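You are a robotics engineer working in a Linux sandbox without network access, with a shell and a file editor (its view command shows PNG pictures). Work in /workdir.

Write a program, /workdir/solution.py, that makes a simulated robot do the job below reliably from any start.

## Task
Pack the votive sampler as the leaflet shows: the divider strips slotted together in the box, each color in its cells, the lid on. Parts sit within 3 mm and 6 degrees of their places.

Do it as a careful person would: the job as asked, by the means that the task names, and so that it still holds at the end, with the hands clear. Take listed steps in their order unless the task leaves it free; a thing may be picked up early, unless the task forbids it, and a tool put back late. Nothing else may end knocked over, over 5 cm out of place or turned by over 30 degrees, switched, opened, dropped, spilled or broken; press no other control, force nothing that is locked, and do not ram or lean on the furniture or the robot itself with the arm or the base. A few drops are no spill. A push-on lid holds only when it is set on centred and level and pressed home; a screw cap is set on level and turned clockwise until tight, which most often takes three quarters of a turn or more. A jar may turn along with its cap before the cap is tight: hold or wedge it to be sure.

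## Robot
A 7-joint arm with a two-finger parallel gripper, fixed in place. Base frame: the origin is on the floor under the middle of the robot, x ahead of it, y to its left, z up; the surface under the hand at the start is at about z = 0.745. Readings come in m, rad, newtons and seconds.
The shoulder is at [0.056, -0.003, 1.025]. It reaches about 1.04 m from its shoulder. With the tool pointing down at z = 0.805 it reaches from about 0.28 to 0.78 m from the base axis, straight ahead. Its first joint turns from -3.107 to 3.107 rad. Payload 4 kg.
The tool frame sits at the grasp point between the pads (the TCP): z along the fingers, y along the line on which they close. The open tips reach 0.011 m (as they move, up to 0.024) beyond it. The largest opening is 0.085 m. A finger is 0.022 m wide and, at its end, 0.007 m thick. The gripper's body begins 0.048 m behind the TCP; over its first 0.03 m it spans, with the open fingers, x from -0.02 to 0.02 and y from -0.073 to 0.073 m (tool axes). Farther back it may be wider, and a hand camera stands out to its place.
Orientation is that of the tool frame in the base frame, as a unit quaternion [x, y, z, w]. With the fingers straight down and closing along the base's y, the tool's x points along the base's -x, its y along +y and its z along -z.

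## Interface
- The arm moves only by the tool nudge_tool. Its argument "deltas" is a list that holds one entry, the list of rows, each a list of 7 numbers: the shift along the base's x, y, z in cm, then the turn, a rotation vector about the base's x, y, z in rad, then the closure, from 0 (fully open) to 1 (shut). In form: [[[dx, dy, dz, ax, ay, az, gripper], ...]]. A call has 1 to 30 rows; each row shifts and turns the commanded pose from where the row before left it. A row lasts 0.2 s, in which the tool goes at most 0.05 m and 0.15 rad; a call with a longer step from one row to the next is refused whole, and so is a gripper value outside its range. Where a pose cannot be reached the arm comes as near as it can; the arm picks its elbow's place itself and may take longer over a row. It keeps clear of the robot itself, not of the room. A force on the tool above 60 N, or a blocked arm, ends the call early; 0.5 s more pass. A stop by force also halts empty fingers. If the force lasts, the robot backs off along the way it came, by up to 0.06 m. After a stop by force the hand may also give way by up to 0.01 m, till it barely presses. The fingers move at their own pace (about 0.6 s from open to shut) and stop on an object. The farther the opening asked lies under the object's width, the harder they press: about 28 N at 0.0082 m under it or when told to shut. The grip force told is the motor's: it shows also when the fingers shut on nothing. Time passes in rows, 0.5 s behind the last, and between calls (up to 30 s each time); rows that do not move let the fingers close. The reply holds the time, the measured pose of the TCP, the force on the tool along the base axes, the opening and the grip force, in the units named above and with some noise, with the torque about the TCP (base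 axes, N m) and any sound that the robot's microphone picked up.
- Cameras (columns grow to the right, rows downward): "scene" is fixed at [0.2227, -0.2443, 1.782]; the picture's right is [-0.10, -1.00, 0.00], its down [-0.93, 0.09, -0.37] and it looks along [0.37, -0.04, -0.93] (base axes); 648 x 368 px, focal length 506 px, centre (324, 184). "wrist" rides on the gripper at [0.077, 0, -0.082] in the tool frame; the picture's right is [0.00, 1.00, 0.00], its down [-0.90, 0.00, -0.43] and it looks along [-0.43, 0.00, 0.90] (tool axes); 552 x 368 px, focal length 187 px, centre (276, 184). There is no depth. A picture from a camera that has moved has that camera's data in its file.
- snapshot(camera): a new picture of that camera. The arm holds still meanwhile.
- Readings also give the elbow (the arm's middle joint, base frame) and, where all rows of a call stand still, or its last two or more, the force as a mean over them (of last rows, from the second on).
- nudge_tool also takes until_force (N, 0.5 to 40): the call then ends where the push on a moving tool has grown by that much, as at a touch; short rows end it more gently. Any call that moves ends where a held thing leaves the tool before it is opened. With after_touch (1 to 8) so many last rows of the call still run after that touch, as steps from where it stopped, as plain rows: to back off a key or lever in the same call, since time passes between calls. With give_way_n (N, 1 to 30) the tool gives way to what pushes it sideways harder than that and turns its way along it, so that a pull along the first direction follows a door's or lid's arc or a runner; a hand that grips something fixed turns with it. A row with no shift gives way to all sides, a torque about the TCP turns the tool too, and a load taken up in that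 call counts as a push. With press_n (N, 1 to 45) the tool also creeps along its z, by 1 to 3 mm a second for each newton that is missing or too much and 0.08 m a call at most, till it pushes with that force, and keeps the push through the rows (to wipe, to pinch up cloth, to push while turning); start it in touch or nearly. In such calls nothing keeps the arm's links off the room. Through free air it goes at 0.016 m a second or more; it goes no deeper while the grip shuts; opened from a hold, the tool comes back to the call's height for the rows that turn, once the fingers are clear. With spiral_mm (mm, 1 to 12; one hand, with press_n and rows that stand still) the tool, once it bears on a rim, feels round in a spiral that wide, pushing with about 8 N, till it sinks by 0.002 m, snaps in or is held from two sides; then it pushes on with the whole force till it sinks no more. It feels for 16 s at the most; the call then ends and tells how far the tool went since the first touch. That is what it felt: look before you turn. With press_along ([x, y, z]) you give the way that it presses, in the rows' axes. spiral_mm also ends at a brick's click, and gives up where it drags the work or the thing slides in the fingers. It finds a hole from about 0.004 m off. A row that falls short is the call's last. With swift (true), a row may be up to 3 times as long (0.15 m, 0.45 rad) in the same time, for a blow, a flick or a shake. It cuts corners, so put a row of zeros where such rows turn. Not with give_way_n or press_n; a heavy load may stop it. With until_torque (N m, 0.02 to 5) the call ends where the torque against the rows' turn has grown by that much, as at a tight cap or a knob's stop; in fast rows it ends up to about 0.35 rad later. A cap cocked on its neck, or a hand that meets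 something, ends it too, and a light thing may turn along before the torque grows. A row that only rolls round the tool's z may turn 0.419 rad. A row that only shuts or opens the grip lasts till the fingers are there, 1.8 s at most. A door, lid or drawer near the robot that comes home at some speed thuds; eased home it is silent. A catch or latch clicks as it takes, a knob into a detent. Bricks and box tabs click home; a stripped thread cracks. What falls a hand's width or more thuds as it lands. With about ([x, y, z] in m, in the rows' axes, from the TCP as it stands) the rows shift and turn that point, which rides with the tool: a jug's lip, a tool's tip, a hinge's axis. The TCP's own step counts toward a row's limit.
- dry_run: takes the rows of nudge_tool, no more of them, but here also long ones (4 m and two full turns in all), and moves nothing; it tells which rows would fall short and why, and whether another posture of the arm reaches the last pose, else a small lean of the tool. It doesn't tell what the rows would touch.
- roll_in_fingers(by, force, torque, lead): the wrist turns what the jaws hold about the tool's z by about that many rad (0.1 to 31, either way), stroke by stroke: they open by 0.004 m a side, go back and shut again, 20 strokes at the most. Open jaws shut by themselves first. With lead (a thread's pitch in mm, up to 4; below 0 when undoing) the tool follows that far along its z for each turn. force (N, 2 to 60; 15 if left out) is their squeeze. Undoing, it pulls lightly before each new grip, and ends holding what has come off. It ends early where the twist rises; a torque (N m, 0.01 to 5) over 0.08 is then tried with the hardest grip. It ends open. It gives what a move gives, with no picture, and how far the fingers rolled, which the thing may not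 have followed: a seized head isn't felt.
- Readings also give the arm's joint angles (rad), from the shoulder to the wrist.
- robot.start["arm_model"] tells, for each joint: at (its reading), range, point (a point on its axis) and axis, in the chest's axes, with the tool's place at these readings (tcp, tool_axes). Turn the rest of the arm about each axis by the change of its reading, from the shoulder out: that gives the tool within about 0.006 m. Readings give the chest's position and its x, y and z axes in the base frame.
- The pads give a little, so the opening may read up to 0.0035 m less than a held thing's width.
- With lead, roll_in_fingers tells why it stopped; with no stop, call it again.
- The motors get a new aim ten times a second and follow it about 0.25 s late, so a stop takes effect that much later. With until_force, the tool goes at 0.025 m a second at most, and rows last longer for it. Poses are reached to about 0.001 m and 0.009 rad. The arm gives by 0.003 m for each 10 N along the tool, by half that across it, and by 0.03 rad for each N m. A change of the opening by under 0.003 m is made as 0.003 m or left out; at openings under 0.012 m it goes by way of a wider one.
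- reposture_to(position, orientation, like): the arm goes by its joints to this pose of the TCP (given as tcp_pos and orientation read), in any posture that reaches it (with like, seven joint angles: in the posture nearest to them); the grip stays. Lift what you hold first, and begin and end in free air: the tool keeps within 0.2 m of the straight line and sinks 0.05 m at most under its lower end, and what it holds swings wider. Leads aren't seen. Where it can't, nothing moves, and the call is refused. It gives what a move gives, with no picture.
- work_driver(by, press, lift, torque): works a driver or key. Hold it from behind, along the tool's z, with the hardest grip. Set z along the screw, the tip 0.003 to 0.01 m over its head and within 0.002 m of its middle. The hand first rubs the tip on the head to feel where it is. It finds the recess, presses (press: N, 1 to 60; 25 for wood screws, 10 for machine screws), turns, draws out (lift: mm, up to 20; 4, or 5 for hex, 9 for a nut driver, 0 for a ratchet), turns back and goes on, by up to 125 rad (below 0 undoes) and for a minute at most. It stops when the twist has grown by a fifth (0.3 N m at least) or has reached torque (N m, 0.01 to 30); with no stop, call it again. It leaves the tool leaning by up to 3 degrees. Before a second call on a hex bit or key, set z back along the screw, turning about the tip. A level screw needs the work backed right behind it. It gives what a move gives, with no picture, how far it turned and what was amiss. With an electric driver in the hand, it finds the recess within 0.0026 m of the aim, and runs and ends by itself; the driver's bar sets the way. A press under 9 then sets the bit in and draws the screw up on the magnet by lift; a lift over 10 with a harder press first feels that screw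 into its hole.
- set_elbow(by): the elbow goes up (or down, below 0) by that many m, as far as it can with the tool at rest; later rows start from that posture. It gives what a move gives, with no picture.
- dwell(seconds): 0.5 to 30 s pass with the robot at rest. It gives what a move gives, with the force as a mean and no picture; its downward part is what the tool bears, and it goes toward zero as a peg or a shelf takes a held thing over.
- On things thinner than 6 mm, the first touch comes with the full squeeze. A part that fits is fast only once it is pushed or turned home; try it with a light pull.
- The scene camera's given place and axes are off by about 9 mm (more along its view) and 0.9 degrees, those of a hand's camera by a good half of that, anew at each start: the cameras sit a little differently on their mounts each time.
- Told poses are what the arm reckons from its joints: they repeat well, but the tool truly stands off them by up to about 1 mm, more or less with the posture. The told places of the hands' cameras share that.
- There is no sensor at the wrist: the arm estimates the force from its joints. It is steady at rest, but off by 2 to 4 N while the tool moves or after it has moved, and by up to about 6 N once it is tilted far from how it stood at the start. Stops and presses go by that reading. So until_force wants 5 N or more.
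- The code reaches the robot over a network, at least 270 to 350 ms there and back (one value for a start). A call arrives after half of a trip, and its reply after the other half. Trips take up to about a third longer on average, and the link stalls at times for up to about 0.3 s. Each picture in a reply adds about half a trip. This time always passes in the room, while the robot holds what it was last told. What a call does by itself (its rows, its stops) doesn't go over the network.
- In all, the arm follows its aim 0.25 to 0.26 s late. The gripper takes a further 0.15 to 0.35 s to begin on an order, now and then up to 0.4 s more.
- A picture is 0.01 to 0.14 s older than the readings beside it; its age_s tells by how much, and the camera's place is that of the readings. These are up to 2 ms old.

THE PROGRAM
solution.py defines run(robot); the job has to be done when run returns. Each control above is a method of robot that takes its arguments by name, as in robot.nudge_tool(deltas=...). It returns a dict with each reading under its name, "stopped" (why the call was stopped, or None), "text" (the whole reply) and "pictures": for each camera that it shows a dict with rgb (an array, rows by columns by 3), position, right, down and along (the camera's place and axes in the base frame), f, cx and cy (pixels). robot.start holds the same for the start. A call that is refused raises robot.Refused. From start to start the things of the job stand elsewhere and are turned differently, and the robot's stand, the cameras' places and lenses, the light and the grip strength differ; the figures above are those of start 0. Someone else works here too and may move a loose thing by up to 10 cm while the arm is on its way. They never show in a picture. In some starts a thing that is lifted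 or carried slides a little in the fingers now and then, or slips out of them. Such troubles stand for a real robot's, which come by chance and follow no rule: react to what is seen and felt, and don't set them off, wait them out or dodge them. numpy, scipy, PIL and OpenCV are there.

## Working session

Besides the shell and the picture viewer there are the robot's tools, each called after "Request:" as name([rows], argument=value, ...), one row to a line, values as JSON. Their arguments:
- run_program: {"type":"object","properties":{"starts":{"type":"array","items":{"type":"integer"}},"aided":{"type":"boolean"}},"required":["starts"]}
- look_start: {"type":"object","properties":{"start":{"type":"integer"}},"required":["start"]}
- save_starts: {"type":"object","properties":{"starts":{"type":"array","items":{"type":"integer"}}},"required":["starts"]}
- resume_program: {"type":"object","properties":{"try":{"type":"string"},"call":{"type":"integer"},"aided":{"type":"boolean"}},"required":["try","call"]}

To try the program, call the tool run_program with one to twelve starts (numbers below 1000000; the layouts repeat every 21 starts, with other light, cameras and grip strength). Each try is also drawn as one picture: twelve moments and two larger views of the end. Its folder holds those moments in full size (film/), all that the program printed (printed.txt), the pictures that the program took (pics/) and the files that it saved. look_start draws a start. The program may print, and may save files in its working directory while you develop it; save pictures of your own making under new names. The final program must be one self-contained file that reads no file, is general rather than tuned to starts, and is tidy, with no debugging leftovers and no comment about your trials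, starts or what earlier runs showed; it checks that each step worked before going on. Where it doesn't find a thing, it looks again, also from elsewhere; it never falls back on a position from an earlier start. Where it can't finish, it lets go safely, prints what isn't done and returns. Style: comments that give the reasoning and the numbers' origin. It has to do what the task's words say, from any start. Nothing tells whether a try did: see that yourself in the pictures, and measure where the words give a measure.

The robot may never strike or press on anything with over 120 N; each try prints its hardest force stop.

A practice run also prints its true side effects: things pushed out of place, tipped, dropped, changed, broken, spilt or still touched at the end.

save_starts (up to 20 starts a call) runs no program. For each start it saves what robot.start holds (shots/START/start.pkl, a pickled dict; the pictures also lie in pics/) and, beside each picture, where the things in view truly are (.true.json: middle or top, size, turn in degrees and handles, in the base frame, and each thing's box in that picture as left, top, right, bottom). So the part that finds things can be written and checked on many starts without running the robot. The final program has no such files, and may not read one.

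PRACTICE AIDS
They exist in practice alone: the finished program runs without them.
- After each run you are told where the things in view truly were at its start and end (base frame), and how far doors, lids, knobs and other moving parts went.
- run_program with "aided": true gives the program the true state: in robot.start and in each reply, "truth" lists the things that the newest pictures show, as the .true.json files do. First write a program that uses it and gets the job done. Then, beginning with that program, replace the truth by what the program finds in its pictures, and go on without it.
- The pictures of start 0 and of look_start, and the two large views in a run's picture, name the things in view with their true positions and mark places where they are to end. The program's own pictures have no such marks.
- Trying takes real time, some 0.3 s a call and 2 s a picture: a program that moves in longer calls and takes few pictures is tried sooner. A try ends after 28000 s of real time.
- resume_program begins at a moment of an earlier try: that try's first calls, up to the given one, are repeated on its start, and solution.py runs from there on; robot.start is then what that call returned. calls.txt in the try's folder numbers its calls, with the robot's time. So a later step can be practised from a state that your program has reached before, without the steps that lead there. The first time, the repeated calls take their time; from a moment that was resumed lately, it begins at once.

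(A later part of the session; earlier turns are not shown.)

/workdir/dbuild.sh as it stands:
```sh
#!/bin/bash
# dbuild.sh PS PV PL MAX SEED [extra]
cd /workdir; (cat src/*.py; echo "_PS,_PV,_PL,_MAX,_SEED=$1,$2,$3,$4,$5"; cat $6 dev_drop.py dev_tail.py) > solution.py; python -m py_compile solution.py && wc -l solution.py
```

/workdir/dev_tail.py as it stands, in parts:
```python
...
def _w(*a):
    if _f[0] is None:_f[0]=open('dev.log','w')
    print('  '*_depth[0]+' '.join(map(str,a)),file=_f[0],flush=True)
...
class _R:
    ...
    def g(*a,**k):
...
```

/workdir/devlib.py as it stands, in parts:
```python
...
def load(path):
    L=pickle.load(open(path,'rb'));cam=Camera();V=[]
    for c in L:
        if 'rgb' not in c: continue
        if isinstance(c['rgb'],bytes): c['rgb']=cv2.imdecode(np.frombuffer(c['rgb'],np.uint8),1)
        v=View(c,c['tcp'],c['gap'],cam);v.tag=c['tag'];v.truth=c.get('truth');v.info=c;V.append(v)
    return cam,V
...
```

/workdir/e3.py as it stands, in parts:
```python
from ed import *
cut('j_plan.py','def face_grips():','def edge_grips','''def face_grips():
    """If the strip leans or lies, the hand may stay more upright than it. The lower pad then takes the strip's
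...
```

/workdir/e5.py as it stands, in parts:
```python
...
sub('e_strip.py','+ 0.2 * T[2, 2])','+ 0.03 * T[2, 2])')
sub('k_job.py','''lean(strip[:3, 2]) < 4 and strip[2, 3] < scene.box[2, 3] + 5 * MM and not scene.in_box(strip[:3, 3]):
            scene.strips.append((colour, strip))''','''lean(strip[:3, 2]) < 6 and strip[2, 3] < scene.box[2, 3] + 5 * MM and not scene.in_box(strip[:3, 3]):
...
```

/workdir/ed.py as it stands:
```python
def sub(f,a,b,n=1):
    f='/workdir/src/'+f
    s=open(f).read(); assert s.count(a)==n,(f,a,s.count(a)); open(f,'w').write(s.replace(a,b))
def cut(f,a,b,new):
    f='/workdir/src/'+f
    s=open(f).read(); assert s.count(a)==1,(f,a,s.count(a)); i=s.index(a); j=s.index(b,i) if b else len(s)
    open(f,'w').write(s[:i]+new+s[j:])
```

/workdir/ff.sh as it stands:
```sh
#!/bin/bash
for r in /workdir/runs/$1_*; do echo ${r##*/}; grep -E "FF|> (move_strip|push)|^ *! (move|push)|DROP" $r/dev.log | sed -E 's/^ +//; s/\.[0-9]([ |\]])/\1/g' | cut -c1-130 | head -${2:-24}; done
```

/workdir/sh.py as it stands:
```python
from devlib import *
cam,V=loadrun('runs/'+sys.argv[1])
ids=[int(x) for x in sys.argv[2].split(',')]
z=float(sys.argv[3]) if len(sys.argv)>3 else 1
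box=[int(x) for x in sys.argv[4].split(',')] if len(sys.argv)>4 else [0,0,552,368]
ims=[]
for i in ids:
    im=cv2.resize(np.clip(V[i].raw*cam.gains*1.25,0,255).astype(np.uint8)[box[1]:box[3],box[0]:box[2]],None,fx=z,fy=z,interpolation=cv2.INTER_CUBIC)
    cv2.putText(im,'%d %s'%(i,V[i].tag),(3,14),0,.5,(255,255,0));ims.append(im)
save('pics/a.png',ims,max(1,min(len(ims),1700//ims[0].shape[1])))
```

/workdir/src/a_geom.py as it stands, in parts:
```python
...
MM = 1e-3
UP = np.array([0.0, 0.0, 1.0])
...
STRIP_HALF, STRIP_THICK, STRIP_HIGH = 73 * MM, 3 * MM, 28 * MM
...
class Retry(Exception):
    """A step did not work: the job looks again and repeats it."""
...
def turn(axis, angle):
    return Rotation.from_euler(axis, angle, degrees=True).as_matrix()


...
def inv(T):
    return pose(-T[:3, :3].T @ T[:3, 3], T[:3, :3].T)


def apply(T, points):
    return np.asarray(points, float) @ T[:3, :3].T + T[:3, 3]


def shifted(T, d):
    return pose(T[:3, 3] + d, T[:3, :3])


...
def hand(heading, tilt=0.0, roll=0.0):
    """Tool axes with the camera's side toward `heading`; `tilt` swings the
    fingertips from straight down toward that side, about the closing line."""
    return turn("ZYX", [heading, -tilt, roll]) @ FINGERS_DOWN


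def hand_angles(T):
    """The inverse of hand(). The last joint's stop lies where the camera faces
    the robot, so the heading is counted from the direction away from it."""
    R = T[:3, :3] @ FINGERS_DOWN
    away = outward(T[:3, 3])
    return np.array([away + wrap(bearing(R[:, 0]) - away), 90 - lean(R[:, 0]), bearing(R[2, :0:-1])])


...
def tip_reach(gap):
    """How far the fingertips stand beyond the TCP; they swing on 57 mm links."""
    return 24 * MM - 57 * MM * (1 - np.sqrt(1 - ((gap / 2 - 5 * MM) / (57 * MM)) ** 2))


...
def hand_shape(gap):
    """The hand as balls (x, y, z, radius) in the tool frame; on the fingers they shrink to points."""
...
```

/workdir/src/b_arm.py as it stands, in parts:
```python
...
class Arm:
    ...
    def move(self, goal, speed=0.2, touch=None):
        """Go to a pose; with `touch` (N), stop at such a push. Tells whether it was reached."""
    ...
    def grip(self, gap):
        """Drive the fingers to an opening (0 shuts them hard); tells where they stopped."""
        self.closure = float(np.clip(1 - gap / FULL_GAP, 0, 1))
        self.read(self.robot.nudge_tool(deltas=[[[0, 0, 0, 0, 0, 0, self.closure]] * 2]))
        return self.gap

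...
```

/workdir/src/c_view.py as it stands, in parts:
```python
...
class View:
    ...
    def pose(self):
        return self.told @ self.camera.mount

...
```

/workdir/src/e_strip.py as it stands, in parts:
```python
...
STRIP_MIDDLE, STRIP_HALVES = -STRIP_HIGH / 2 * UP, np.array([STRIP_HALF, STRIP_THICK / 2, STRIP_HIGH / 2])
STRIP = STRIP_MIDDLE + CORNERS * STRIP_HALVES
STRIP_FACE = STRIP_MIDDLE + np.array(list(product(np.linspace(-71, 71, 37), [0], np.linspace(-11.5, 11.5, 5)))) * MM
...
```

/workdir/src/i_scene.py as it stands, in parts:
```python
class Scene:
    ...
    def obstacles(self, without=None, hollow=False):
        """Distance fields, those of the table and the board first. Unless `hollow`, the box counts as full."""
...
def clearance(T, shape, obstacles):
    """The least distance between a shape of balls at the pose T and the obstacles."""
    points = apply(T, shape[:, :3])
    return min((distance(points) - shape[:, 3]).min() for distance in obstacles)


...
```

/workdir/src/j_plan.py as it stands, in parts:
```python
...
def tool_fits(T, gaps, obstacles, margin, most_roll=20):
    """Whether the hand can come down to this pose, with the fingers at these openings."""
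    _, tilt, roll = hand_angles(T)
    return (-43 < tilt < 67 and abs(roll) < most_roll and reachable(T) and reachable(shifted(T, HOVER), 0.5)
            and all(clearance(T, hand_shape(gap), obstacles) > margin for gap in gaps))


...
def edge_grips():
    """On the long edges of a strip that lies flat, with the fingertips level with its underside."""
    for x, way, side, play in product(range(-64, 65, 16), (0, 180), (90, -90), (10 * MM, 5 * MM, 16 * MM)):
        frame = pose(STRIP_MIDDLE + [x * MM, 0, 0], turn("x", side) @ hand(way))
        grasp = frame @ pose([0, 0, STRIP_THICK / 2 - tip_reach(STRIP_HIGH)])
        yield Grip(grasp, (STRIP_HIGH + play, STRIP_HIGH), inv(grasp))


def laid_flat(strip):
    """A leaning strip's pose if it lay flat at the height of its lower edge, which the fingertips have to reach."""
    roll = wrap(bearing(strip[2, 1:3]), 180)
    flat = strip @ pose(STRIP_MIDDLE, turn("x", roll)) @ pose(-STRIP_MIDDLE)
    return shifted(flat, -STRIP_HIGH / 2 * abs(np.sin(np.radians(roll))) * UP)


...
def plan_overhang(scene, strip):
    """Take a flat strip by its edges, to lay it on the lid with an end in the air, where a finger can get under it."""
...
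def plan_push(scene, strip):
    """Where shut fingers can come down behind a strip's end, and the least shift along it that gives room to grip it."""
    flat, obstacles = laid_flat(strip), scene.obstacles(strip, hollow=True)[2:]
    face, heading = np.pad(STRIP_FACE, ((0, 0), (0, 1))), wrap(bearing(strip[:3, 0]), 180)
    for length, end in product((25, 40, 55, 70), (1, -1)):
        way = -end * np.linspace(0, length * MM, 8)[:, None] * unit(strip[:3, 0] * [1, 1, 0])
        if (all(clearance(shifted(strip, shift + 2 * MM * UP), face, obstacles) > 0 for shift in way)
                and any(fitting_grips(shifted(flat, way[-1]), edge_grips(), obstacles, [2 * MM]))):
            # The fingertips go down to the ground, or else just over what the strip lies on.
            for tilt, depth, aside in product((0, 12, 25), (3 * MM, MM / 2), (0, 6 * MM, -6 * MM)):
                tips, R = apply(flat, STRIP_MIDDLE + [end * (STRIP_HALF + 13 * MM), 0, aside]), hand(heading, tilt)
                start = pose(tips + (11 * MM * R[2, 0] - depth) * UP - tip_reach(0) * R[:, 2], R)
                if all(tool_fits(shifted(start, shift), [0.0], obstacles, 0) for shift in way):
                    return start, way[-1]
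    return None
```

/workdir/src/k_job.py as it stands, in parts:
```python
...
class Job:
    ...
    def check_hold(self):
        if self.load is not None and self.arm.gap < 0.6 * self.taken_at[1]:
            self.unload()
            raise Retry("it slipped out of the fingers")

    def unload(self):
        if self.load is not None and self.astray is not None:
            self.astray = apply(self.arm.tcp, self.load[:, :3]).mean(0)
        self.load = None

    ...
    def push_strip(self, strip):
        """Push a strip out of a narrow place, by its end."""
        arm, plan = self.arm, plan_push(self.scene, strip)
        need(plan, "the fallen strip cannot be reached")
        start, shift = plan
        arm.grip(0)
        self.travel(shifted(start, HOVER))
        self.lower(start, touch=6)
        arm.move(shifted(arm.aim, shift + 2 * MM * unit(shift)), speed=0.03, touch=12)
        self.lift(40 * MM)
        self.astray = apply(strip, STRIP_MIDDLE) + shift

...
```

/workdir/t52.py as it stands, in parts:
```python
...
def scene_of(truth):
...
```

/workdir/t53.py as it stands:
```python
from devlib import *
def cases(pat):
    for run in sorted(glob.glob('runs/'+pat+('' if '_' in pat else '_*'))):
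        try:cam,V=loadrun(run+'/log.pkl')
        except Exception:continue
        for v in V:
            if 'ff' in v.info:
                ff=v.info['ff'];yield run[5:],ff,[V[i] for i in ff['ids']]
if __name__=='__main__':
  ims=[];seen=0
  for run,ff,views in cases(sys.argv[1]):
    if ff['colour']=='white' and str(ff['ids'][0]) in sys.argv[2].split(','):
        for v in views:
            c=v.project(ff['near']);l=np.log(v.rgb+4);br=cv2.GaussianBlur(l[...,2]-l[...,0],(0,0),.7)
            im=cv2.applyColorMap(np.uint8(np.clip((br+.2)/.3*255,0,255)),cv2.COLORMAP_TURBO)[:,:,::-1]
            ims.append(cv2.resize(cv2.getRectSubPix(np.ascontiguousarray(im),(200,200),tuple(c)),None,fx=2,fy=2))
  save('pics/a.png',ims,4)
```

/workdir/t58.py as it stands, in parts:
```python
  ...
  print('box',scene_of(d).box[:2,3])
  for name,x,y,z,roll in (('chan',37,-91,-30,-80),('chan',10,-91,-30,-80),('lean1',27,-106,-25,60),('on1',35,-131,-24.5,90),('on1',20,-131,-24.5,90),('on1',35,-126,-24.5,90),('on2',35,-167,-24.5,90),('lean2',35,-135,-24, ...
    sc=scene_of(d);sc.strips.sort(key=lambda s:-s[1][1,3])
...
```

View /workdir/pics/a.png

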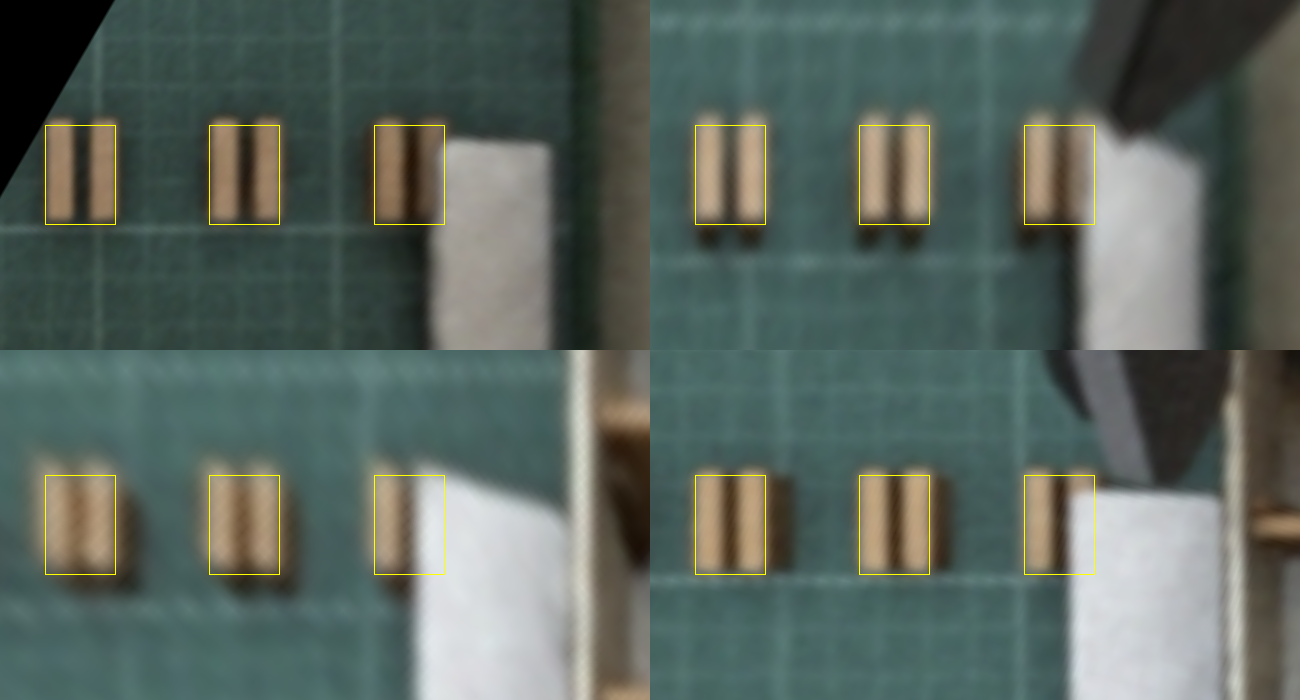

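```bash
cd /workdir && python - <<'E'
from ed import *
sub('j_plan.py','''            for tilt, depth, aside in product((0, 12, 25), (3 * MM, MM / 2), (0, 6 * MM, -6 * MM)):
                tips, R = apply(flat, STRIP_MIDDLE + [end * (STRIP_HALF + 13 * MM), 0, aside]), hand(heading, tilt)
                start = pose(tips + (11 * MM * R[2, 0] - depth) * UP - tip_reach(0) * R[:, 2], R)
                if all(tool_fits(shifted(start, shift), [0.0], obstacles, 0) for shift in way):
''','''            for margin, depth, tilt, aside in product((4, 2.5, 0), (3, 0.5), (0, 12, 25), (0, 4, -4, 8, -8)):
                tips, R = apply(flat, STRIP_MIDDLE + [end * (STRIP_HALF + 13 * MM), 0, aside * MM]), hand(heading, tilt)
                start = pose(tips + (11 * R[2, 0] - depth) * MM * UP - tip_reach(0) * R[:, 2], R)
                if all(tool_fits(shifted(start, shift), [0.0], obstacles, margin * MM) for shift in way):
''')
E
python t58.py 3 | head -9; cat > dev_rack.py <<'E'

def _fill(s,cell):s.closed=True
Job.fill=_fill
_ts=Job.take_strip
def _ts1(s,strip):
    held=_ts(s,strip);k=s.scene.seated;s._done=getattr(s,'_done',set())
    if k in _CASES and k not in s._done:
        s._done.add(k);x,y,z,roll=_CASES[k];a=s.arm
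        T=s.scene.box@pose(np.array([x,y,z])*MM,turn('x',roll))@pose(-STRIP_MIDDLE)
        a.move(shifted(a.aim,.03*UP));a.move(shifted(T,.03*UP)@inv(held),speed=.05);a.move(T@inv(held),speed=.05,touch=8)
        a.grip(.012);a.grip(0);_w('DROP');s.check_hold();s.unload();raise Retry('dev')
    return held
_ts1.__name__='take_strip';Job.take_strip=_ts1
_CASES={0:(35,-124,-4,20),1:(35,-140,-4,-15),2:(30,-100,-8,15)}
E
./dbuild.sh 0 0 0 2 2 dev_rack.py
```

```text
21
box [ 0.58 -0.11]
  chan 37 -91 push [25.  0.  0.] from [-49.  -95.  -35.4] 2.3s
  chan 10 -91 push [-40.  -0.  -0.] from [ 96.  -95.  -35.4] 2.3s
  lean1 27 -106 push [40.  0.  0.] from [-59. -98. -35.] 2.6s
  on1 35 -131 push [-25.  -0.  -0.] from [ 121.  -135.   -27.5] 2.5s
  on1 20 -131 push [-25.  -0.  -0.] from [ 106.  -135.   -27.5] 2.3s
  on1 35 -126 push [-25.  -0.  -0.] from [ 121.  -134.   -27.5] 3.0s
  on2 35 -167 push [-25.  -0.  -0.] from [ 121.  -167.   -27.5] 2.8s
1989 solution.pyTraceback (most recent call last):
  File "/workdir/t58.py", line 20, in <module>
    print(' ',name,x,y,r,'%.1fs'%(time.time()-t0),flush=True)
    ~~~~~^^^^^^^^^^^^^^^^^^^^^^^^^^^^^^^^^^^^^^^^^^^^^^^^^^^^
BrokenPipeError: [Errno 32] Broken pipe
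Exception ignored on flushing sys.stdout:
BrokenPipeError: [Errno 32] Broken pipe
```

Request:
run_program(starts=[1013,1002], aided=true)

```text
start 1013: the program ran to its end; ended at 817 s after 426 calls; force stops 0; side effects: none; picture: runs/031_start1013/film.png
truly, at the start (base frame, m): brown divider strip middle [0.615, -0.228, 0.768], turned 0.0 degrees; white divider strip middle [0.615, -0.261, 0.768], turned 0.0 degrees; brown divider strip middle [0.615, -0.294, 0.768], turned 0.0 degrees; white divider strip middle [0.615, -0.327, 0.768], turned 0.0 degrees; pink votive middle [0.607, 0.261, 0.779], turned 83.0 degrees; pink votive middle [0.67, 0.017, 0.779], turned -86.0 degrees; pink votive middle [0.521, 0.188, 0.779], turned -112.0 degrees; green votive middle [0.462, 0.111, 0.773], turned -28.0 degrees; green votive middle [0.604, 0.037, 0.779], turned -8.0 degrees; green votive middle [0.762, 0.235, 0.779], turned -121.0 degrees; purple votive middle [0.548, 0.113, 0.779], turned -98.0 degrees; purple votive middle [0.705, -0.045, 0.779], turned -176.0 degrees; purple votive middle [0.712, 0.098, 0.779], turned 71.0 degrees; window lid middle [0.546, -0.487, 0.794], turned -115.0 degrees; sampler box middle [0.58, -0.11, 0.771], turned -90.0 degrees; sampler packing board middle [0.625, -0.11, 0.754], turned -90.0 degrees
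truly, at the end (base frame, m): brown divider strip middle [0.6, -0.111, 0.772], turned 89.0 degrees; white divider strip middle [0.608, -0.26, 0.768], turned -1.0 degrees; brown divider strip middle [0.607, -0.241, 0.762], turned -1.0 degrees; white divider strip middle [0.607, -0.327, 0.768], turned -1.0 degrees; pink votive middle [0.606, 0.261, 0.779], turned 83.0 degrees; pink votive middle [0.666, 0.017, 0.779], turned -86.0 degrees; pink votive middle [0.519, 0.189, 0.779], turned -112.0 degrees; green votive middle [0.461, 0.111, 0.774], turned -27.0 degrees; green votive middle [0.6, 0.037, 0.779], turned -8.0 degrees; green votive middle [0.76, 0.233, 0.779], turned -122.0 degrees; purple votive middle [0.545, 0.114, 0.779], turned -98.0 degrees; purple votive middle [0.7, -0.046, 0.779], turned -177.0 degrees; purple votive middle [0.709, 0.097, 0.779], turned 70.0 degrees; window lid middle [0.536, -0.486, 0.794], turned -116.0 degrees; sampler box middle [0.575, -0.11, 0.771], turned -91.0 degrees; sampler packing board middle [0.619, -0.11, 0.754], turned -91.0 degrees
place_strip 41 dev
place_strip 114 dev
recover_strip 162 a fallen strip is hemmed in
recover_strip 223 a fallen strip is hemmed in
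recover_strip 295 a fallen strip is hemmed in
recover_strip 355 a fallen strip is hemmed in
recover_strip 423 a fallen strip is hemmed in
Not done, as a fallen strip is hemmed in: 3 strips, 9 votives and the lid are not in their places.

start 1002: the program ran to its end; ended at 1343 s after 738 calls; force stops 0; side effects: none; picture: runs/031_start1002/film.png
truly, at the start (base frame, m): brown divider strip middle [0.665, -0.228, 0.768], turned 0.0 degrees; white divider strip middle [0.665, -0.261, 0.768], turned 0.0 degrees; brown divider strip middle [0.665, -0.294, 0.768], turned 0.0 degrees; white divider strip middle [0.665, -0.327, 0.768], turned 0.0 degrees; pink votive middle [0.656, 0.238, 0.779], turned -137.0 degrees; pink votive middle [0.637, 0.082, 0.779], turned 4.0 degrees; pink votive middle [0.572, 0.273, 0.779], turned -98.0 degrees; green votive middle [0.559, 0.089, 0.779], turned 48.0 degrees; green votive middle [0.78, -0.14, 0.779], turned 115.0 degrees; green votive middle [0.773, 0.181, 0.779], turned -91.0 degrees; purple votive middle [0.368, 0.143, 0.77], turned -33.0 degrees; purple votive middle [0.665, 0.025, 0.779], turned -90.0 degrees; purple votive middle [0.74, 0.1, 0.779], turned -90.0 degrees; window lid middle [0.624, -0.527, 0.794], turned -111.0 degrees; sampler box middle [0.63, -0.11, 0.771], turned -90.0 degrees; sampler packing board middle [0.675, -0.11, 0.754], turned -90.0 degrees
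truly, at the end (base frame, m): brown divider strip middle [0.656, -0.106, 0.772], turned 89.0 degrees; white divider strip middle [0.631, -0.131, 0.772], turned -1.0 degrees; brown divider strip middle [0.607, -0.105, 0.772], turned 89.0 degrees; white divider strip middle [0.632, -0.081, 0.772], turned -1.0 degrees; pink votive middle [0.656, 0.238, 0.779], turned -137.0 degrees; pink votive middle [0.637, 0.082, 0.779], turned 4.0 degrees; pink votive middle [0.572, 0.273, 0.779], turned -98.0 degrees; green votive middle [0.559, 0.089, 0.779], turned 48.0 degrees; green votive middle [0.78, -0.14, 0.779], turned 115.0 degrees; green votive middle [0.773, 0.181, 0.779], turned -91.0 degrees; purple votive middle [0.368, 0.143, 0.77], turned -33.0 degrees; purple votive middle [0.665, 0.025, 0.779], turned -90.0 degrees; purple votive middle [0.74, 0.1, 0.779], turned -90.0 degrees; window lid middle [0.624, -0.527, 0.794], turned -111.0 degrees; sampler box middle [0.631, -0.106, 0.771], turned -91.0 degrees; sampler packing board middle [0.675, -0.11, 0.754], turned -90.0 degrees
place_strip 60 dev
place_strip 129 dev
recover_strip 177 a fallen strip is hemmed in
recover_strip 239 a fallen strip is hemmed in
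recover_strip 308 a fallen strip is hemmed in
recover_strip 377 it slipped out of the fingers
place_strip 468 dev
recover_strip 516 a fallen strip is hemmed in
recover_strip 591 it slipped out of the fingers
The sampler is packed.
```

```bash
cd /workdir && ./ff.sh 031 40; for n in $(grep -n "> push_strip" runs/031_start1013/dev.log | head -2 | cut -d: -f1); do sed -n "$n,$((n+14))p" runs/031_start1013/dev.log | sed -E 's/^ +//; s/ J \[.*\]//; s/ M \[.*\] gap/ gap/' | grep -v "^move" | tail -n +4| cut -c1-140; echo; done;  for n in $(grep -n "> push_strip" runs/031_start1002/dev.log | head -4 | cut -d: -f1); do sed -n "$n,$((n+14))p" runs/031_start1002/dev.log | sed -E 's/^ +//; s/ J \[.*\]//; s/ M \[.*\] gap/ gap/' | grep -A3 "> lower" | grep -v "^move" | cut -c1-140; echo; done
```

```text
031_start1002
DROP
FF v19 brown at [34, -117, -20] yaw -0 lean 0 | off [-1, 1, 0] yaw 0 tilt 0
DROP
FF v31 brown at [37, -128, -22] yaw -0 lean 62 | off [-1, 1, 3] yaw 0 tilt 61
> push_strip  T[666.2 -225.7 771.7|-0.1 -0.1 -61.7]
FF v47 brown at [30, -130, -24] yaw -0 lean 67 | off [-1, 1, 2] yaw 0 tilt 63
> push_strip  T[658.9 -226.7 769.3|-0.0 0.3 -66.6]
FF v63 brown at [15, -130, -25] yaw 0 lean 65 | off [0, 1, 1] yaw 0 tilt 63
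> push_strip  T[644.5 -227.4 768.6|0.1 0.0 -65.3]
FF v79 brown at [-5, -129, -25] yaw 1 lean 63 | off [0, 1, 1] yaw 0 tilt 61
> move_strip  graspH[560.5 -239.8 778.2|0.6 0.0 0.0] gap 38 toH[541.3 -496.0 838.2|49.4 0.0 -0.0] 0.02636
! move_strip Retry('it slipped out of the fingers')
FF v95 brown at [-5, -128, -19] yaw 1 lean 0 | off [-1, 1, 0] yaw 1 tilt 0
DROP
FF v107 white at [30, -106, -25] yaw -0 lean 60 | off [-1, 0, 0] yaw 0 tilt 59
> push_strip  T[659.5 -229.0 769.3|-0.0 0.1 59.7]
FF v123 white at [-43, -97, -27] yaw -4 lean 69 | off [-1, 1, 1] yaw -4 tilt 70
> move_strip  graspH[522.4 -203.0 777.4|-3.8 0.0 0.0] gap 38 toH[624.4 -398.7 838.3|-130.6 0.0 0.0] 0.02723
! move_strip Retry('it slipped out of the fingers')
FF v139 white at [-86, -297, -31] yaw 53 lean 87 | off [-1, 0, 2] yaw 53 tilt 90
> move_strip  graspH[557.1 -375.4 777.5|52.7 0.1 0.0] gap 38 toH[562.1 -471.7 838.4|-130.6 -0.0 0.0] 0.02813
> move_strip  graspH[621.4 -406.7 837.6|49.4 0.0 -50.0] gap 66 toH[670.8 123.9 789.1|-45.0 0.0 0.0] 0.003
FF v145 white at [-11, 273, -20] yaw -45 lean 1 | off [-1, 0, 0] yaw -45 tilt 0
031_start1013
DROP
FF v15 brown at [34, -117, -19] yaw -0 lean 0 | off [1, 0, 0] yaw 0 tilt 0
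DROP
FF v27 brown at [36, -129, -25] yaw -0 lean 61 | off [0, 0, 0] yaw 0 tilt 62
> push_strip  T[617.1 -228.3 769.0|-0.1 0.2 -61.1]
FF v43 brown at [29, -130, -25] yaw 0 lean 62 | off [0, 0, 0] yaw 0 tilt 63
> push_strip  T[610.2 -229.1 768.6|0.0 0.2 -61.9]
FF v59 brown at [29, -130, -25] yaw -0 lean 62 | off [1, 0, 0] yaw 0 tilt 63
> push_strip  T[607.0 -228.8 768.5|-0.2 0.2 -62.0]
FF v75 brown at [39, -130, -25] yaw -1 lean 64 | off [1, 0, 0] yaw 0 tilt 63
> push_strip  T[616.7 -228.4 768.6|-0.5 0.1 -63.5]
FF v91 brown at [30, -130, -25] yaw -1 lean 62 | off [1, 0, 0] yaw -1 tilt 63
> push_strip  T[604.1 -228.6 768.6|-0.7 0.3 -61.8]
#157 nudge 1  t=309.2 H[703.6 -245.2 811.7|0.1 0.1 -0.0] F [-1.7 -2.7  1.6] gap 0.0 30.4 
#158 nudge 1  t=310.3 H[703.4 -245.1 811.8|0.1 0.1 -0.0] F [-1.8 -2.6  1.4] gap 0.0 30.4 
#159 nudge 1  t=311.3 H[703.1 -244.1 810.6|-0.3 -0.2 -0.2] F [-1.8 -2.3  0.8] gap 0.0 31.2 
> lower  H[703.0 -244.8 776.0|-0.1 0.0 0.0] touch=6
#160 nudge 4 6 t=313.6 H[703.0 -245.3 777.8|-0.3 0.0 -0.2] F [-2.9  0.   5.8] gap 0.0 30.8 
< lower = 0.001756

#220 nudge 1  t=426.2 H[695.6 -245.4 810.7|0.1 -0.0 -0.2] F [-1.7  0.7 -0.5] gap 0.0 29.9 
> lower  H[696.2 -245.4 775.9|0.0 0.0 0.0] touch=6
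#221 nudge 4 6 t=428.4 H[696.4 -244.7 778.2|0.1 0.1 -0.2] F [-2.6  0.   3.6] gap 0.0 29.5 
< lower = 0.002271
#222 nudge 5 12 t=429.9 H[693.9 -245.5 778.0|0.0 0.0 -0.2] F [-1.6 -0.6  2.4] gap 0.0 29.8 STOP stopped in row 3: the force on the tool chan
#223 nudge 4  t=431.6 H[694.7 -245.2 816.7|0.1 0.1 -0.2] F [-1.4 -1.6 -2.1] gap 0.0 29.1 
! recover_strip Retry('a fallen strip is hemmed in')

> lower  H[747.2 -242.2 781.0|-0.1 12.0 0.0] touch=6
#175 nudge 4 6 t=332.8 H[747.7 -242.3 780.9|-0.2 12.1 -0.1] F [-0.5  0.7  1.3] gap 0.0 26.9 
< lower = -0.0001402

> lower  H[739.9 -243.6 780.2|-0.0 12.0 -0.0] touch=6
#237 nudge 4 6 t=441.4 H[739.8 -243.4 781.9|0.1 11.6 -0.1] F [0.  2.  3.9] gap 0.0 24.1 
< lower = 0.00172

> lower  H[725.6 -244.0 779.4|0.1 12.0 0.0] touch=6
#306 nudge 4 6 t=557.1 H[725.1 -244.3 781.7|-0.0 12.2 0.2] F [-0.1  0.8  2.7] gap 0.0 26.6 STOP stopped in row 4: the force on the tool chan
< lower = 0.002252

> lower  H[740.5 -209.0 777.6|-0.0 12.0 0.0] touch=6
#514 nudge 4 6 t=917.1 H[741.2 -208.7 779.6|-0.2 11.9 -0.2] F [-1.6  0.4  3.6] gap 0.0 25.5 
< lower = 0.002004
```

```bash
cd /workdir && python - <<'E'
from ed import *
cut('j_plan.py','''            # The fingertips go down to the ground, or else''',None,'''            # The fingertips go well under a point of the end, or else just over what the strip lies on.
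            for margin, under, tilt, z in product((2 * MM, 0), (3 * MM, MM / 2), (0, 12, 25), (14, 18, 10, 22, 6, 26, 2)):
                tips, R = apply(strip, [end * (STRIP_HALF + 13 * MM), 0, -z * MM]), hand(heading, tilt)
                start = pose(tips + (11 * MM * R[2, 0] - under) * UP - tip_reach(0) * R[:, 2], R)
                # Just over their tips the fingers bulge, as if they stood 7 mm apart.
                if all(tool_fits(shifted(start, shift), [7 * MM], obstacles, margin) for shift in way):
                    return start, way[-1]
    return None
''')
sub('k_job.py','speed=0.03, touch=12)','speed=0.03, touch=9)')
E
sed -i "s/('lean2',35,-135,-24,55))/('lean2',35,-135,-24,55),('lean3',36,-129,-25,-61))/" t58.py
python t58.py 3 > /tmp/o1.txt &  python t58.py 0 > /tmp/o2.txt; wait; head -11 /tmp/o1.txt; grep "box\|NONE" /tmp/o1.txt /tmp/o2.txt
```

```text
21
box [ 0.58 -0.11]
  chan 37 -91 push [25.  0.  0.] from [-49.  -94.9 -33.7] 2.3s
  chan 10 -91 push [-40.  -0.  -0.] from [ 96.  -94.9 -33.7] 2.4s
  lean1 27 -106 push [40.  0.  0.] from [-59.  -95.6 -34. ] 2.9s
  on1 35 -131 push [-25.  -0.  -0.] from [ 121. -131.  -25.] 2.7s
  on1 20 -131 push [-25.  -0.  -0.] from [ 106. -131.  -25.] 2.5s
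  on1 35 -126 push [-25.  -0.  -0.] from [ 121. -126.  -25.] 2.8s
  on2 35 -167 push [-25.  -0.  -0.] from [ 121. -167.  -25.] 2.6s
  lean2 35 -135 push [-25.  -0.  -0.] from [ 121.  -135.   -24.5] 2.8s
  lean3 36 -129 push [-25.  -0.  -0.] from [ 122.  -118.5  -22.2] 2.4s
/tmp/o1.txt:box [ 0.58 -0.11]
/tmp/o1.txt:box [ 0.58 -0.11]
/tmp/o1.txt:box [ 0.58 -0.11]
/tmp/o2.txt:box [ 0.58 -0.26]
/tmp/o2.txt:box [ 0.63 -0.06]
/tmp/o2.txt:box [ 0.58 -0.11]
```

```bash
cd /workdir && sed -i 's/^_CASES=.*/_CASES={0:(35,-124.5,-9,17),1:(35,-140,-4,-15),2:(30,-100,-8,15)}/' dev_rack.py && ./dbuild.sh 0 0 0 2 2 dev_rack.py
```

```text
1990 solution.py
```

Request:
run_program(starts=[1013,1001], aided=true)

```text
start 1013: the program ran to its end; ended at 652 s after 340 calls; force stops 0; side effects: none; picture: runs/032_start1013/film.png
truly, at the start (base frame, m): brown divider strip middle [0.615, -0.228, 0.768], turned 0.0 degrees; white divider strip middle [0.615, -0.261, 0.768], turned 0.0 degrees; brown divider strip middle [0.615, -0.294, 0.768], turned 0.0 degrees; white divider strip middle [0.615, -0.327, 0.768], turned 0.0 degrees; pink votive middle [0.607, 0.261, 0.779], turned 83.0 degrees; pink votive middle [0.67, 0.017, 0.779], turned -86.0 degrees; pink votive middle [0.521, 0.188, 0.779], turned -112.0 degrees; green votive middle [0.462, 0.111, 0.773], turned -28.0 degrees; green votive middle [0.604, 0.037, 0.779], turned -8.0 degrees; green votive middle [0.762, 0.235, 0.779], turned -121.0 degrees; purple votive middle [0.548, 0.113, 0.779], turned -98.0 degrees; purple votive middle [0.705, -0.045, 0.779], turned -176.0 degrees; purple votive middle [0.712, 0.098, 0.779], turned 71.0 degrees; window lid middle [0.546, -0.487,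 0.794], turned -115.0 degrees; sampler box middle [0.58, -0.11, 0.771], turned -90.0 degrees; sampler packing board middle [0.625, -0.11, 0.754], turned -90.0 degrees
truly, at the end (base frame, m): brown divider strip middle [0.593, -0.246, 0.762], turned 0.0 degrees; white divider strip middle [0.615, -0.261, 0.768], turned 0.0 degrees; brown divider strip middle [0.615, -0.294, 0.768], turned 0.0 degrees; white divider strip middle [0.615, -0.327, 0.768], turned 0.0 degrees; pink votive middle [0.607, 0.261, 0.779], turned 83.0 degrees; pink votive middle [0.67, 0.017, 0.779], turned -85.0 degrees; pink votive middle [0.521, 0.188, 0.779], turned -112.0 degrees; green votive middle [0.462, 0.111, 0.773], turned -28.0 degrees; green votive middle [0.604, 0.037, 0.779], turned -8.0 degrees; green votive middle [0.762, 0.235, 0.779], turned -121.0 degrees; purple votive middle [0.548, 0.113, 0.779], turned -98.0 degrees; purple votive middle [0.705, -0.045, 0.779], turned -176.0 degrees; purple votive middle [0.712, 0.098, 0.779], turned 71.0 degrees; window lid middle [0.546, -0.487, 0.794], turned -115.0 degrees; sampler box middle [0.58, -0.11, 0.771], turned -90.0 degrees; sampler packing board middle [0.625, -0.11, 0.754], turned -90.0 degrees
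place_strip 44 dev
recover_strip 93 a fallen strip is hemmed in
recover_strip 152 the fallen strip cannot be reached
recover_strip 210 the fallen strip cannot be reached
recover_strip 273 the fallen strip cannot be reached
recover_strip 337 the fallen strip cannot be reached
Not done, as the fallen strip cannot be reached: 4 strips, 9 votives and the lid are not in their places.

start 1001: the program ran to its end; ended at 633 s after 336 calls; force stops 0; side effects: none; picture: runs/032_start1001/film.png
truly, at the start (base frame, m): brown divider strip middle [0.615, -0.228, 0.768], turned 0.0 degrees; white divider strip middle [0.615, -0.261, 0.768], turned 0.0 degrees; brown divider strip middle [0.615, -0.294, 0.768], turned 0.0 degrees; white divider strip middle [0.615, -0.327, 0.768], turned 0.0 degrees; pink votive middle [0.46, 0.066, 0.77], turned 4.0 degrees; pink votive middle [0.725, -0.058, 0.779], turned 60.0 degrees; pink votive middle [0.607, 0.148, 0.779], turned 120.0 degrees; green votive middle [0.53, 0.147, 0.779], turned 131.0 degrees; green votive middle [0.69, 0.025, 0.779], turned -90.0 degrees; green votive middle [0.818, 0.21, 0.765], turned -82.0 degrees; purple votive middle [0.613, 0.255, 0.779], turned 126.0 degrees; purple votive middle [0.622, 0.043, 0.779], turned -180.0 degrees; purple votive middle [0.69, 0.1, 0.779], turned -90.0 degrees; window lid middle [0.591, -0.485, 0.794], turned 174.0 degrees; sampler box middle [0.58, -0.11, 0.771], turned -90.0 degrees; sampler packing board middle [0.625, -0.11, 0.754], turned -90.0 degrees
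truly, at the end (base frame, m): brown divider strip middle [0.593, -0.246, 0.762], turned 0.0 degrees; white divider strip middle [0.615, -0.261, 0.768], turned 0.0 degrees; brown divider strip middle [0.615, -0.294, 0.768], turned 0.0 degrees; white divider strip middle [0.615, -0.327, 0.768], turned 0.0 degrees; pink votive middle [0.46, 0.066, 0.77], turned 4.0 degrees; pink votive middle [0.725, -0.058, 0.779], turned 60.0 degrees; pink votive middle [0.607, 0.148, 0.779], turned 120.0 degrees; green votive middle [0.53, 0.147, 0.779], turned 131.0 degrees; green votive middle [0.69, 0.025, 0.779], turned -90.0 degrees; green votive middle [0.818, 0.21, 0.765], turned -82.0 degrees; purple votive middle [0.613, 0.255, 0.779], turned 126.0 degrees; purple votive middle [0.622, 0.043, 0.779], turned -180.0 degrees; purple votive middle [0.69, 0.1, 0.779], turned -90.0 degrees; window lid middle [0.591, -0.485, 0.794], turned 174.0 degrees; sampler box middle [0.58, -0.11, 0.771], turned -90.0 degrees; sampler packing board middle [0.625, -0.11, 0.754], turned -90.0 degrees
place_strip 43 dev
recover_strip 88 a fallen strip is hemmed in
recover_strip 149 the fallen strip cannot be reached
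recover_strip 211 the fallen strip cannot be reached
recover_strip 273 the fallen strip cannot be reached
recover_strip 333 the fallen strip cannot be reached
Not done, as the fallen strip cannot be reached: 4 strips, 9 votives and the lid are not in their places.
```

```bash
cd /workdir && ./ff.sh 032 5; python sh.py 032_start1013 31,32,33,34 1.3 130,40,420,300; cat > t60.py <<'E'
from t52 import *
from t53 import cases
for run,ff,views in cases('032_start1013'):
    if ff['ids'][0]!=31:continue
    d=json.load(open(glob.glob('shots/1013/pics/*scene*.true.json')[0]));d=d if isinstance(d,list) else d.get('things',d)
    sc=scene_of(d);sc.strips.sort(key=lambda s:-s[1][1,3]);sc.strips=sc.strips[1:];strip=ff['found'];sc.strips.append(('astray',strip))
    print(Rotation.from_matrix(strip[:3,:3]).as_euler('ZYX',degrees=True),apply(inv(sc.box)@strip,STRIP)*1e3)
    ob=sc.obstacles(strip,hollow=True)[2:];F=laid_flat(strip)
    r=sorted(((min(clearance(F@g.grasp,hand_shape(k),ob) for k in g.gaps),g.grasp[0,3],g.gaps[0]) for g in edge_grips()),reverse=True)[:12:4];print(r)
    face=np.pad(STRIP_FACE,((0,0),(0,1)))
    print([round(1e3*clearance(shifted(strip,[-s,0,.002]),face,ob),1) for s in (0,.01,.02,.04)])
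E
python t60.py
```

```text
032_start1001
DROP
FF v15 brown at [35, -135, -22] yaw 0 lean 95 | off [0, 0, 1] yaw 0 tilt 90
> push_strip  T[615.5 -260.0 764.0|0.2 0.1 95.0]
FF v31 brown at [13, -135, -25] yaw 0 lean 92 | off [1, 0, 0] yaw 0 tilt 90
> push_strip  T[593.8 -259.9 762.0|0.0 5.1 92.1]
032_start1013
DROP
FF v15 brown at [36, -136, -23] yaw 0 lean 94 | off [0, 0, 1] yaw 0 tilt 90
> push_strip  T[616.3 -259.9 763.5|0.0 0.0 94.3]
FF v31 brown at [13, -136, -25] yaw 0 lean 93 | off [1, 0, 0] yaw 0 tilt 90
> push_strip  T[594.1 -259.6 761.5|0.2 5.1 92.8]
[ 0.2245  5.0608 92.7861] [[ -58.7073 -121.8289  -20.1857]
 [ -58.7178 -149.796   -21.5414]
 [ -58.4424 -121.9736  -17.2009]
 [ -58.4529 -149.9408  -18.5567]
 [  86.7225 -121.2591  -33.0648]
 [  86.712  -149.2263  -34.4206]
 [  86.9874 -121.4039  -30.0801]
 [  86.9769 -149.3711  -31.4358]]
[(np.float64(0.0004710230321898906), np.float64(-0.064), 0.044), (np.float64(0.0004710230321898906), np.float64(-0.064), 0.033), (np.float64(4.399434232171947e-05), np.float64(0.048), 0.038)]
[np.float64(0.1), np.float64(2.3), np.float64(2.3), np.float64(0.9)]
```

View /workdir/pics/a.png

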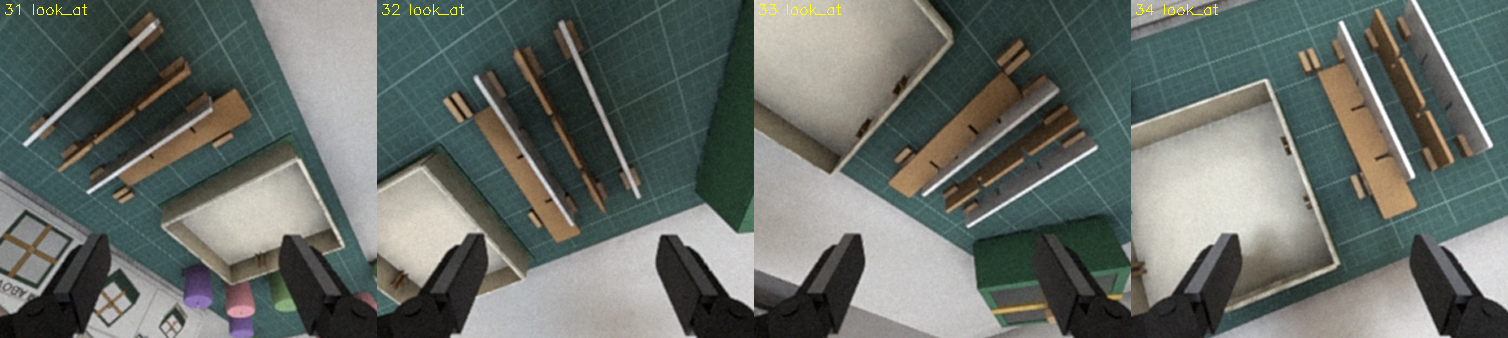

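```bash
cd /workdir && python - <<'E'
from ed import *
sub('j_plan.py','product(range(-64, 65, 16), (0, 180), (90, -90)','product(range(-70, 71, 14), (0, 180), (90, -90)')
E
cat >> t60.py <<'E'
    t=plan_overhang(sc,strip);print(t and (t.grasp[:3,3],hand_angles(t.grasp),t.gap))
E
python t60.py | tail -3; ./dbuild.sh 0 0 0 2 2 dev_rack.py
```

```text
[(np.float64(0.006447586914405348), np.float64(-0.07), 0.044), (np.float64(0.006447586914405348), np.float64(-0.07), 0.033), (np.float64(0.005401928903364463), np.float64(-0.07), 0.038)]
[np.float64(0.1), np.float64(2.3), np.float64(2.3), np.float64(0.9)]
(array([ 0.5263, -0.2459,  0.7894]), array([ 0.2245, -5.0608,  0.    ]), 0.038)
1990 solution.py
```

Request:
run_program(starts=[1013,1002], aided=true)

```text
start 1013: the program ran to its end; ended at 1490 s after 762 calls; force stops 0; side effects: none; picture: runs/033_start1013/film.png
truly, at the start (base frame, m): brown divider strip middle [0.615, -0.228, 0.768], turned 0.0 degrees; white divider strip middle [0.615, -0.261, 0.768], turned 0.0 degrees; brown divider strip middle [0.615, -0.294, 0.768], turned 0.0 degrees; white divider strip middle [0.615, -0.327, 0.768], turned 0.0 degrees; pink votive middle [0.607, 0.261, 0.779], turned 83.0 degrees; pink votive middle [0.67, 0.017, 0.779], turned -86.0 degrees; pink votive middle [0.521, 0.188, 0.779], turned -112.0 degrees; green votive middle [0.462, 0.111, 0.773], turned -28.0 degrees; green votive middle [0.604, 0.037, 0.779], turned -8.0 degrees; green votive middle [0.762, 0.235, 0.779], turned -121.0 degrees; purple votive middle [0.548, 0.113, 0.779], turned -98.0 degrees; purple votive middle [0.705, -0.045, 0.779], turned -176.0 degrees; purple votive middle [0.712, 0.098, 0.779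], turned 71.0 degrees; window lid middle [0.546, -0.487, 0.794], turned -115.0 degrees; sampler box middle [0.58, -0.11, 0.771], turned -90.0 degrees; sampler packing board middle [0.625, -0.11, 0.754], turned -90.0 degrees
truly, at the end (base frame, m): brown divider strip middle [0.556, -0.111, 0.772], turned 90.0 degrees; white divider strip middle [0.512, -0.407, 0.832], turned -132.0 degrees; brown divider strip middle [0.605, -0.111, 0.772], turned 90.0 degrees; white divider strip middle [0.615, -0.327, 0.768], turned 0.0 degrees; pink votive middle [0.607, 0.261, 0.779], turned 83.0 degrees; pink votive middle [0.67, -0.009, 0.783], turned -76.0 degrees; pink votive middle [0.521, 0.188, 0.779], turned -112.0 degrees; green votive middle [0.462, 0.111, 0.773], turned -28.0 degrees; green votive middle [0.604, 0.037, 0.779], turned -8.0 degrees; green votive middle [0.762, 0.235, 0.779], turned -121.0 degrees; purple votive middle [0.548, 0.113, 0.779], turned -98.0 degrees; purple votive middle [0.705, -0.045, 0.779], turned -176.0 degrees; purple votive middle [0.712, 0.098, 0.779], turned 71.0 degrees; window lid middle [0.545, -0.488, 0.793], turned -116.0 degrees; sampler box middle [0.58, -0.111, 0.771], turned -90.0 degrees; sampler packing board middle [0.625, -0.11, 0.754], turned -90.0 degrees
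place_strip 44 dev
recover_strip 89 a fallen strip is hemmed in
place_strip 231 dev
recover_strip 276 a fallen strip is hemmed in
recover_strip 348 it slipped out of the fingers
place_strip 470 dev
recover_strip 516 a fallen strip is hemmed in
recover_strip 584 it slipped out of the fingers
recover_strip 640 the fallen strip cannot be reached
recover_strip 700 the fallen strip cannot be reached
recover_strip 759 the fallen strip cannot be reached
Not done, as the fallen strip cannot be reached: 2 strips, 9 votives and the lid are not in their places.

start 1002: the program ran to its end; ended at 1552 s after 844 calls; force stops 0; side effects: none; picture: runs/033_start1002/film.png
truly, at the start (base frame, m): brown divider strip middle [0.665, -0.228, 0.768], turned 0.0 degrees; white divider strip middle [0.665, -0.261, 0.768], turned 0.0 degrees; brown divider strip middle [0.665, -0.294, 0.768], turned 0.0 degrees; white divider strip middle [0.665, -0.327, 0.768], turned 0.0 degrees; pink votive middle [0.656, 0.238, 0.779], turned -137.0 degrees; pink votive middle [0.637, 0.082, 0.779], turned 4.0 degrees; pink votive middle [0.572, 0.273, 0.779], turned -98.0 degrees; green votive middle [0.559, 0.089, 0.779], turned 48.0 degrees; green votive middle [0.78, -0.14, 0.779], turned 115.0 degrees; green votive middle [0.773, 0.181, 0.779], turned -91.0 degrees; purple votive middle [0.368, 0.143, 0.77], turned -33.0 degrees; purple votive middle [0.665, 0.025, 0.779], turned -90.0 degrees; purple votive middle [0.74, 0.1, 0.779], turned -90.0 degrees; window lid middle [0.624, -0.527, 0.794], turned -111.0 degrees; sampler box middle [0.63, -0.11, 0.771], turned -90.0 degrees; sampler packing board middle [0.675, -0.11, 0.754], turned -90.0 degrees
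truly, at the end (base frame, m): brown divider strip middle [0.605, -0.111, 0.772], turned -90.0 degrees; white divider strip middle [0.63, -0.136, 0.772], turned -180.0 degrees; brown divider strip middle [0.655, -0.111, 0.772], turned 90.0 degrees; white divider strip middle [0.63, -0.085, 0.772], turned 0.0 degrees; pink votive middle [0.656, 0.238, 0.779], turned -137.0 degrees; pink votive middle [0.635, 0.082, 0.779], turned 11.0 degrees; pink votive middle [0.572, 0.273, 0.779], turned -97.0 degrees; green votive middle [0.568, 0.145, 0.779], turned 22.0 degrees; green votive middle [0.78, -0.14, 0.779], turned 115.0 degrees; green votive middle [0.773, 0.181, 0.779], turned -91.0 degrees; purple votive middle [0.368, 0.143, 0.77], turned -33.0 degrees; purple votive middle [0.673, -0.004, 0.782], turned -112.0 degrees; purple votive middle [0.74, 0.1, 0.779], turned -90.0 degrees; window lid middle [0.624, -0.527, 0.794], turned -111.0 degrees; sampler box middle [0.63, -0.111, 0.771], turned -90.0 degrees; sampler packing board middle [0.675, -0.11, 0.754], turned -90.0 degrees
place_strip 60 dev
recover_strip 111 a fallen strip is hemmed in
place_strip 254 dev
recover_strip 299 a fallen strip is hemmed in
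recover_strip 367 the grip did not close on it
place_strip 455 dev
recover_strip 502 a fallen strip is hemmed in
recover_strip 570 a fallen strip is hemmed in
recover_strip 631 a fallen strip is hemmed in
recover_strip 694 a fallen strip is hemmed in
The sampler is packed.
```

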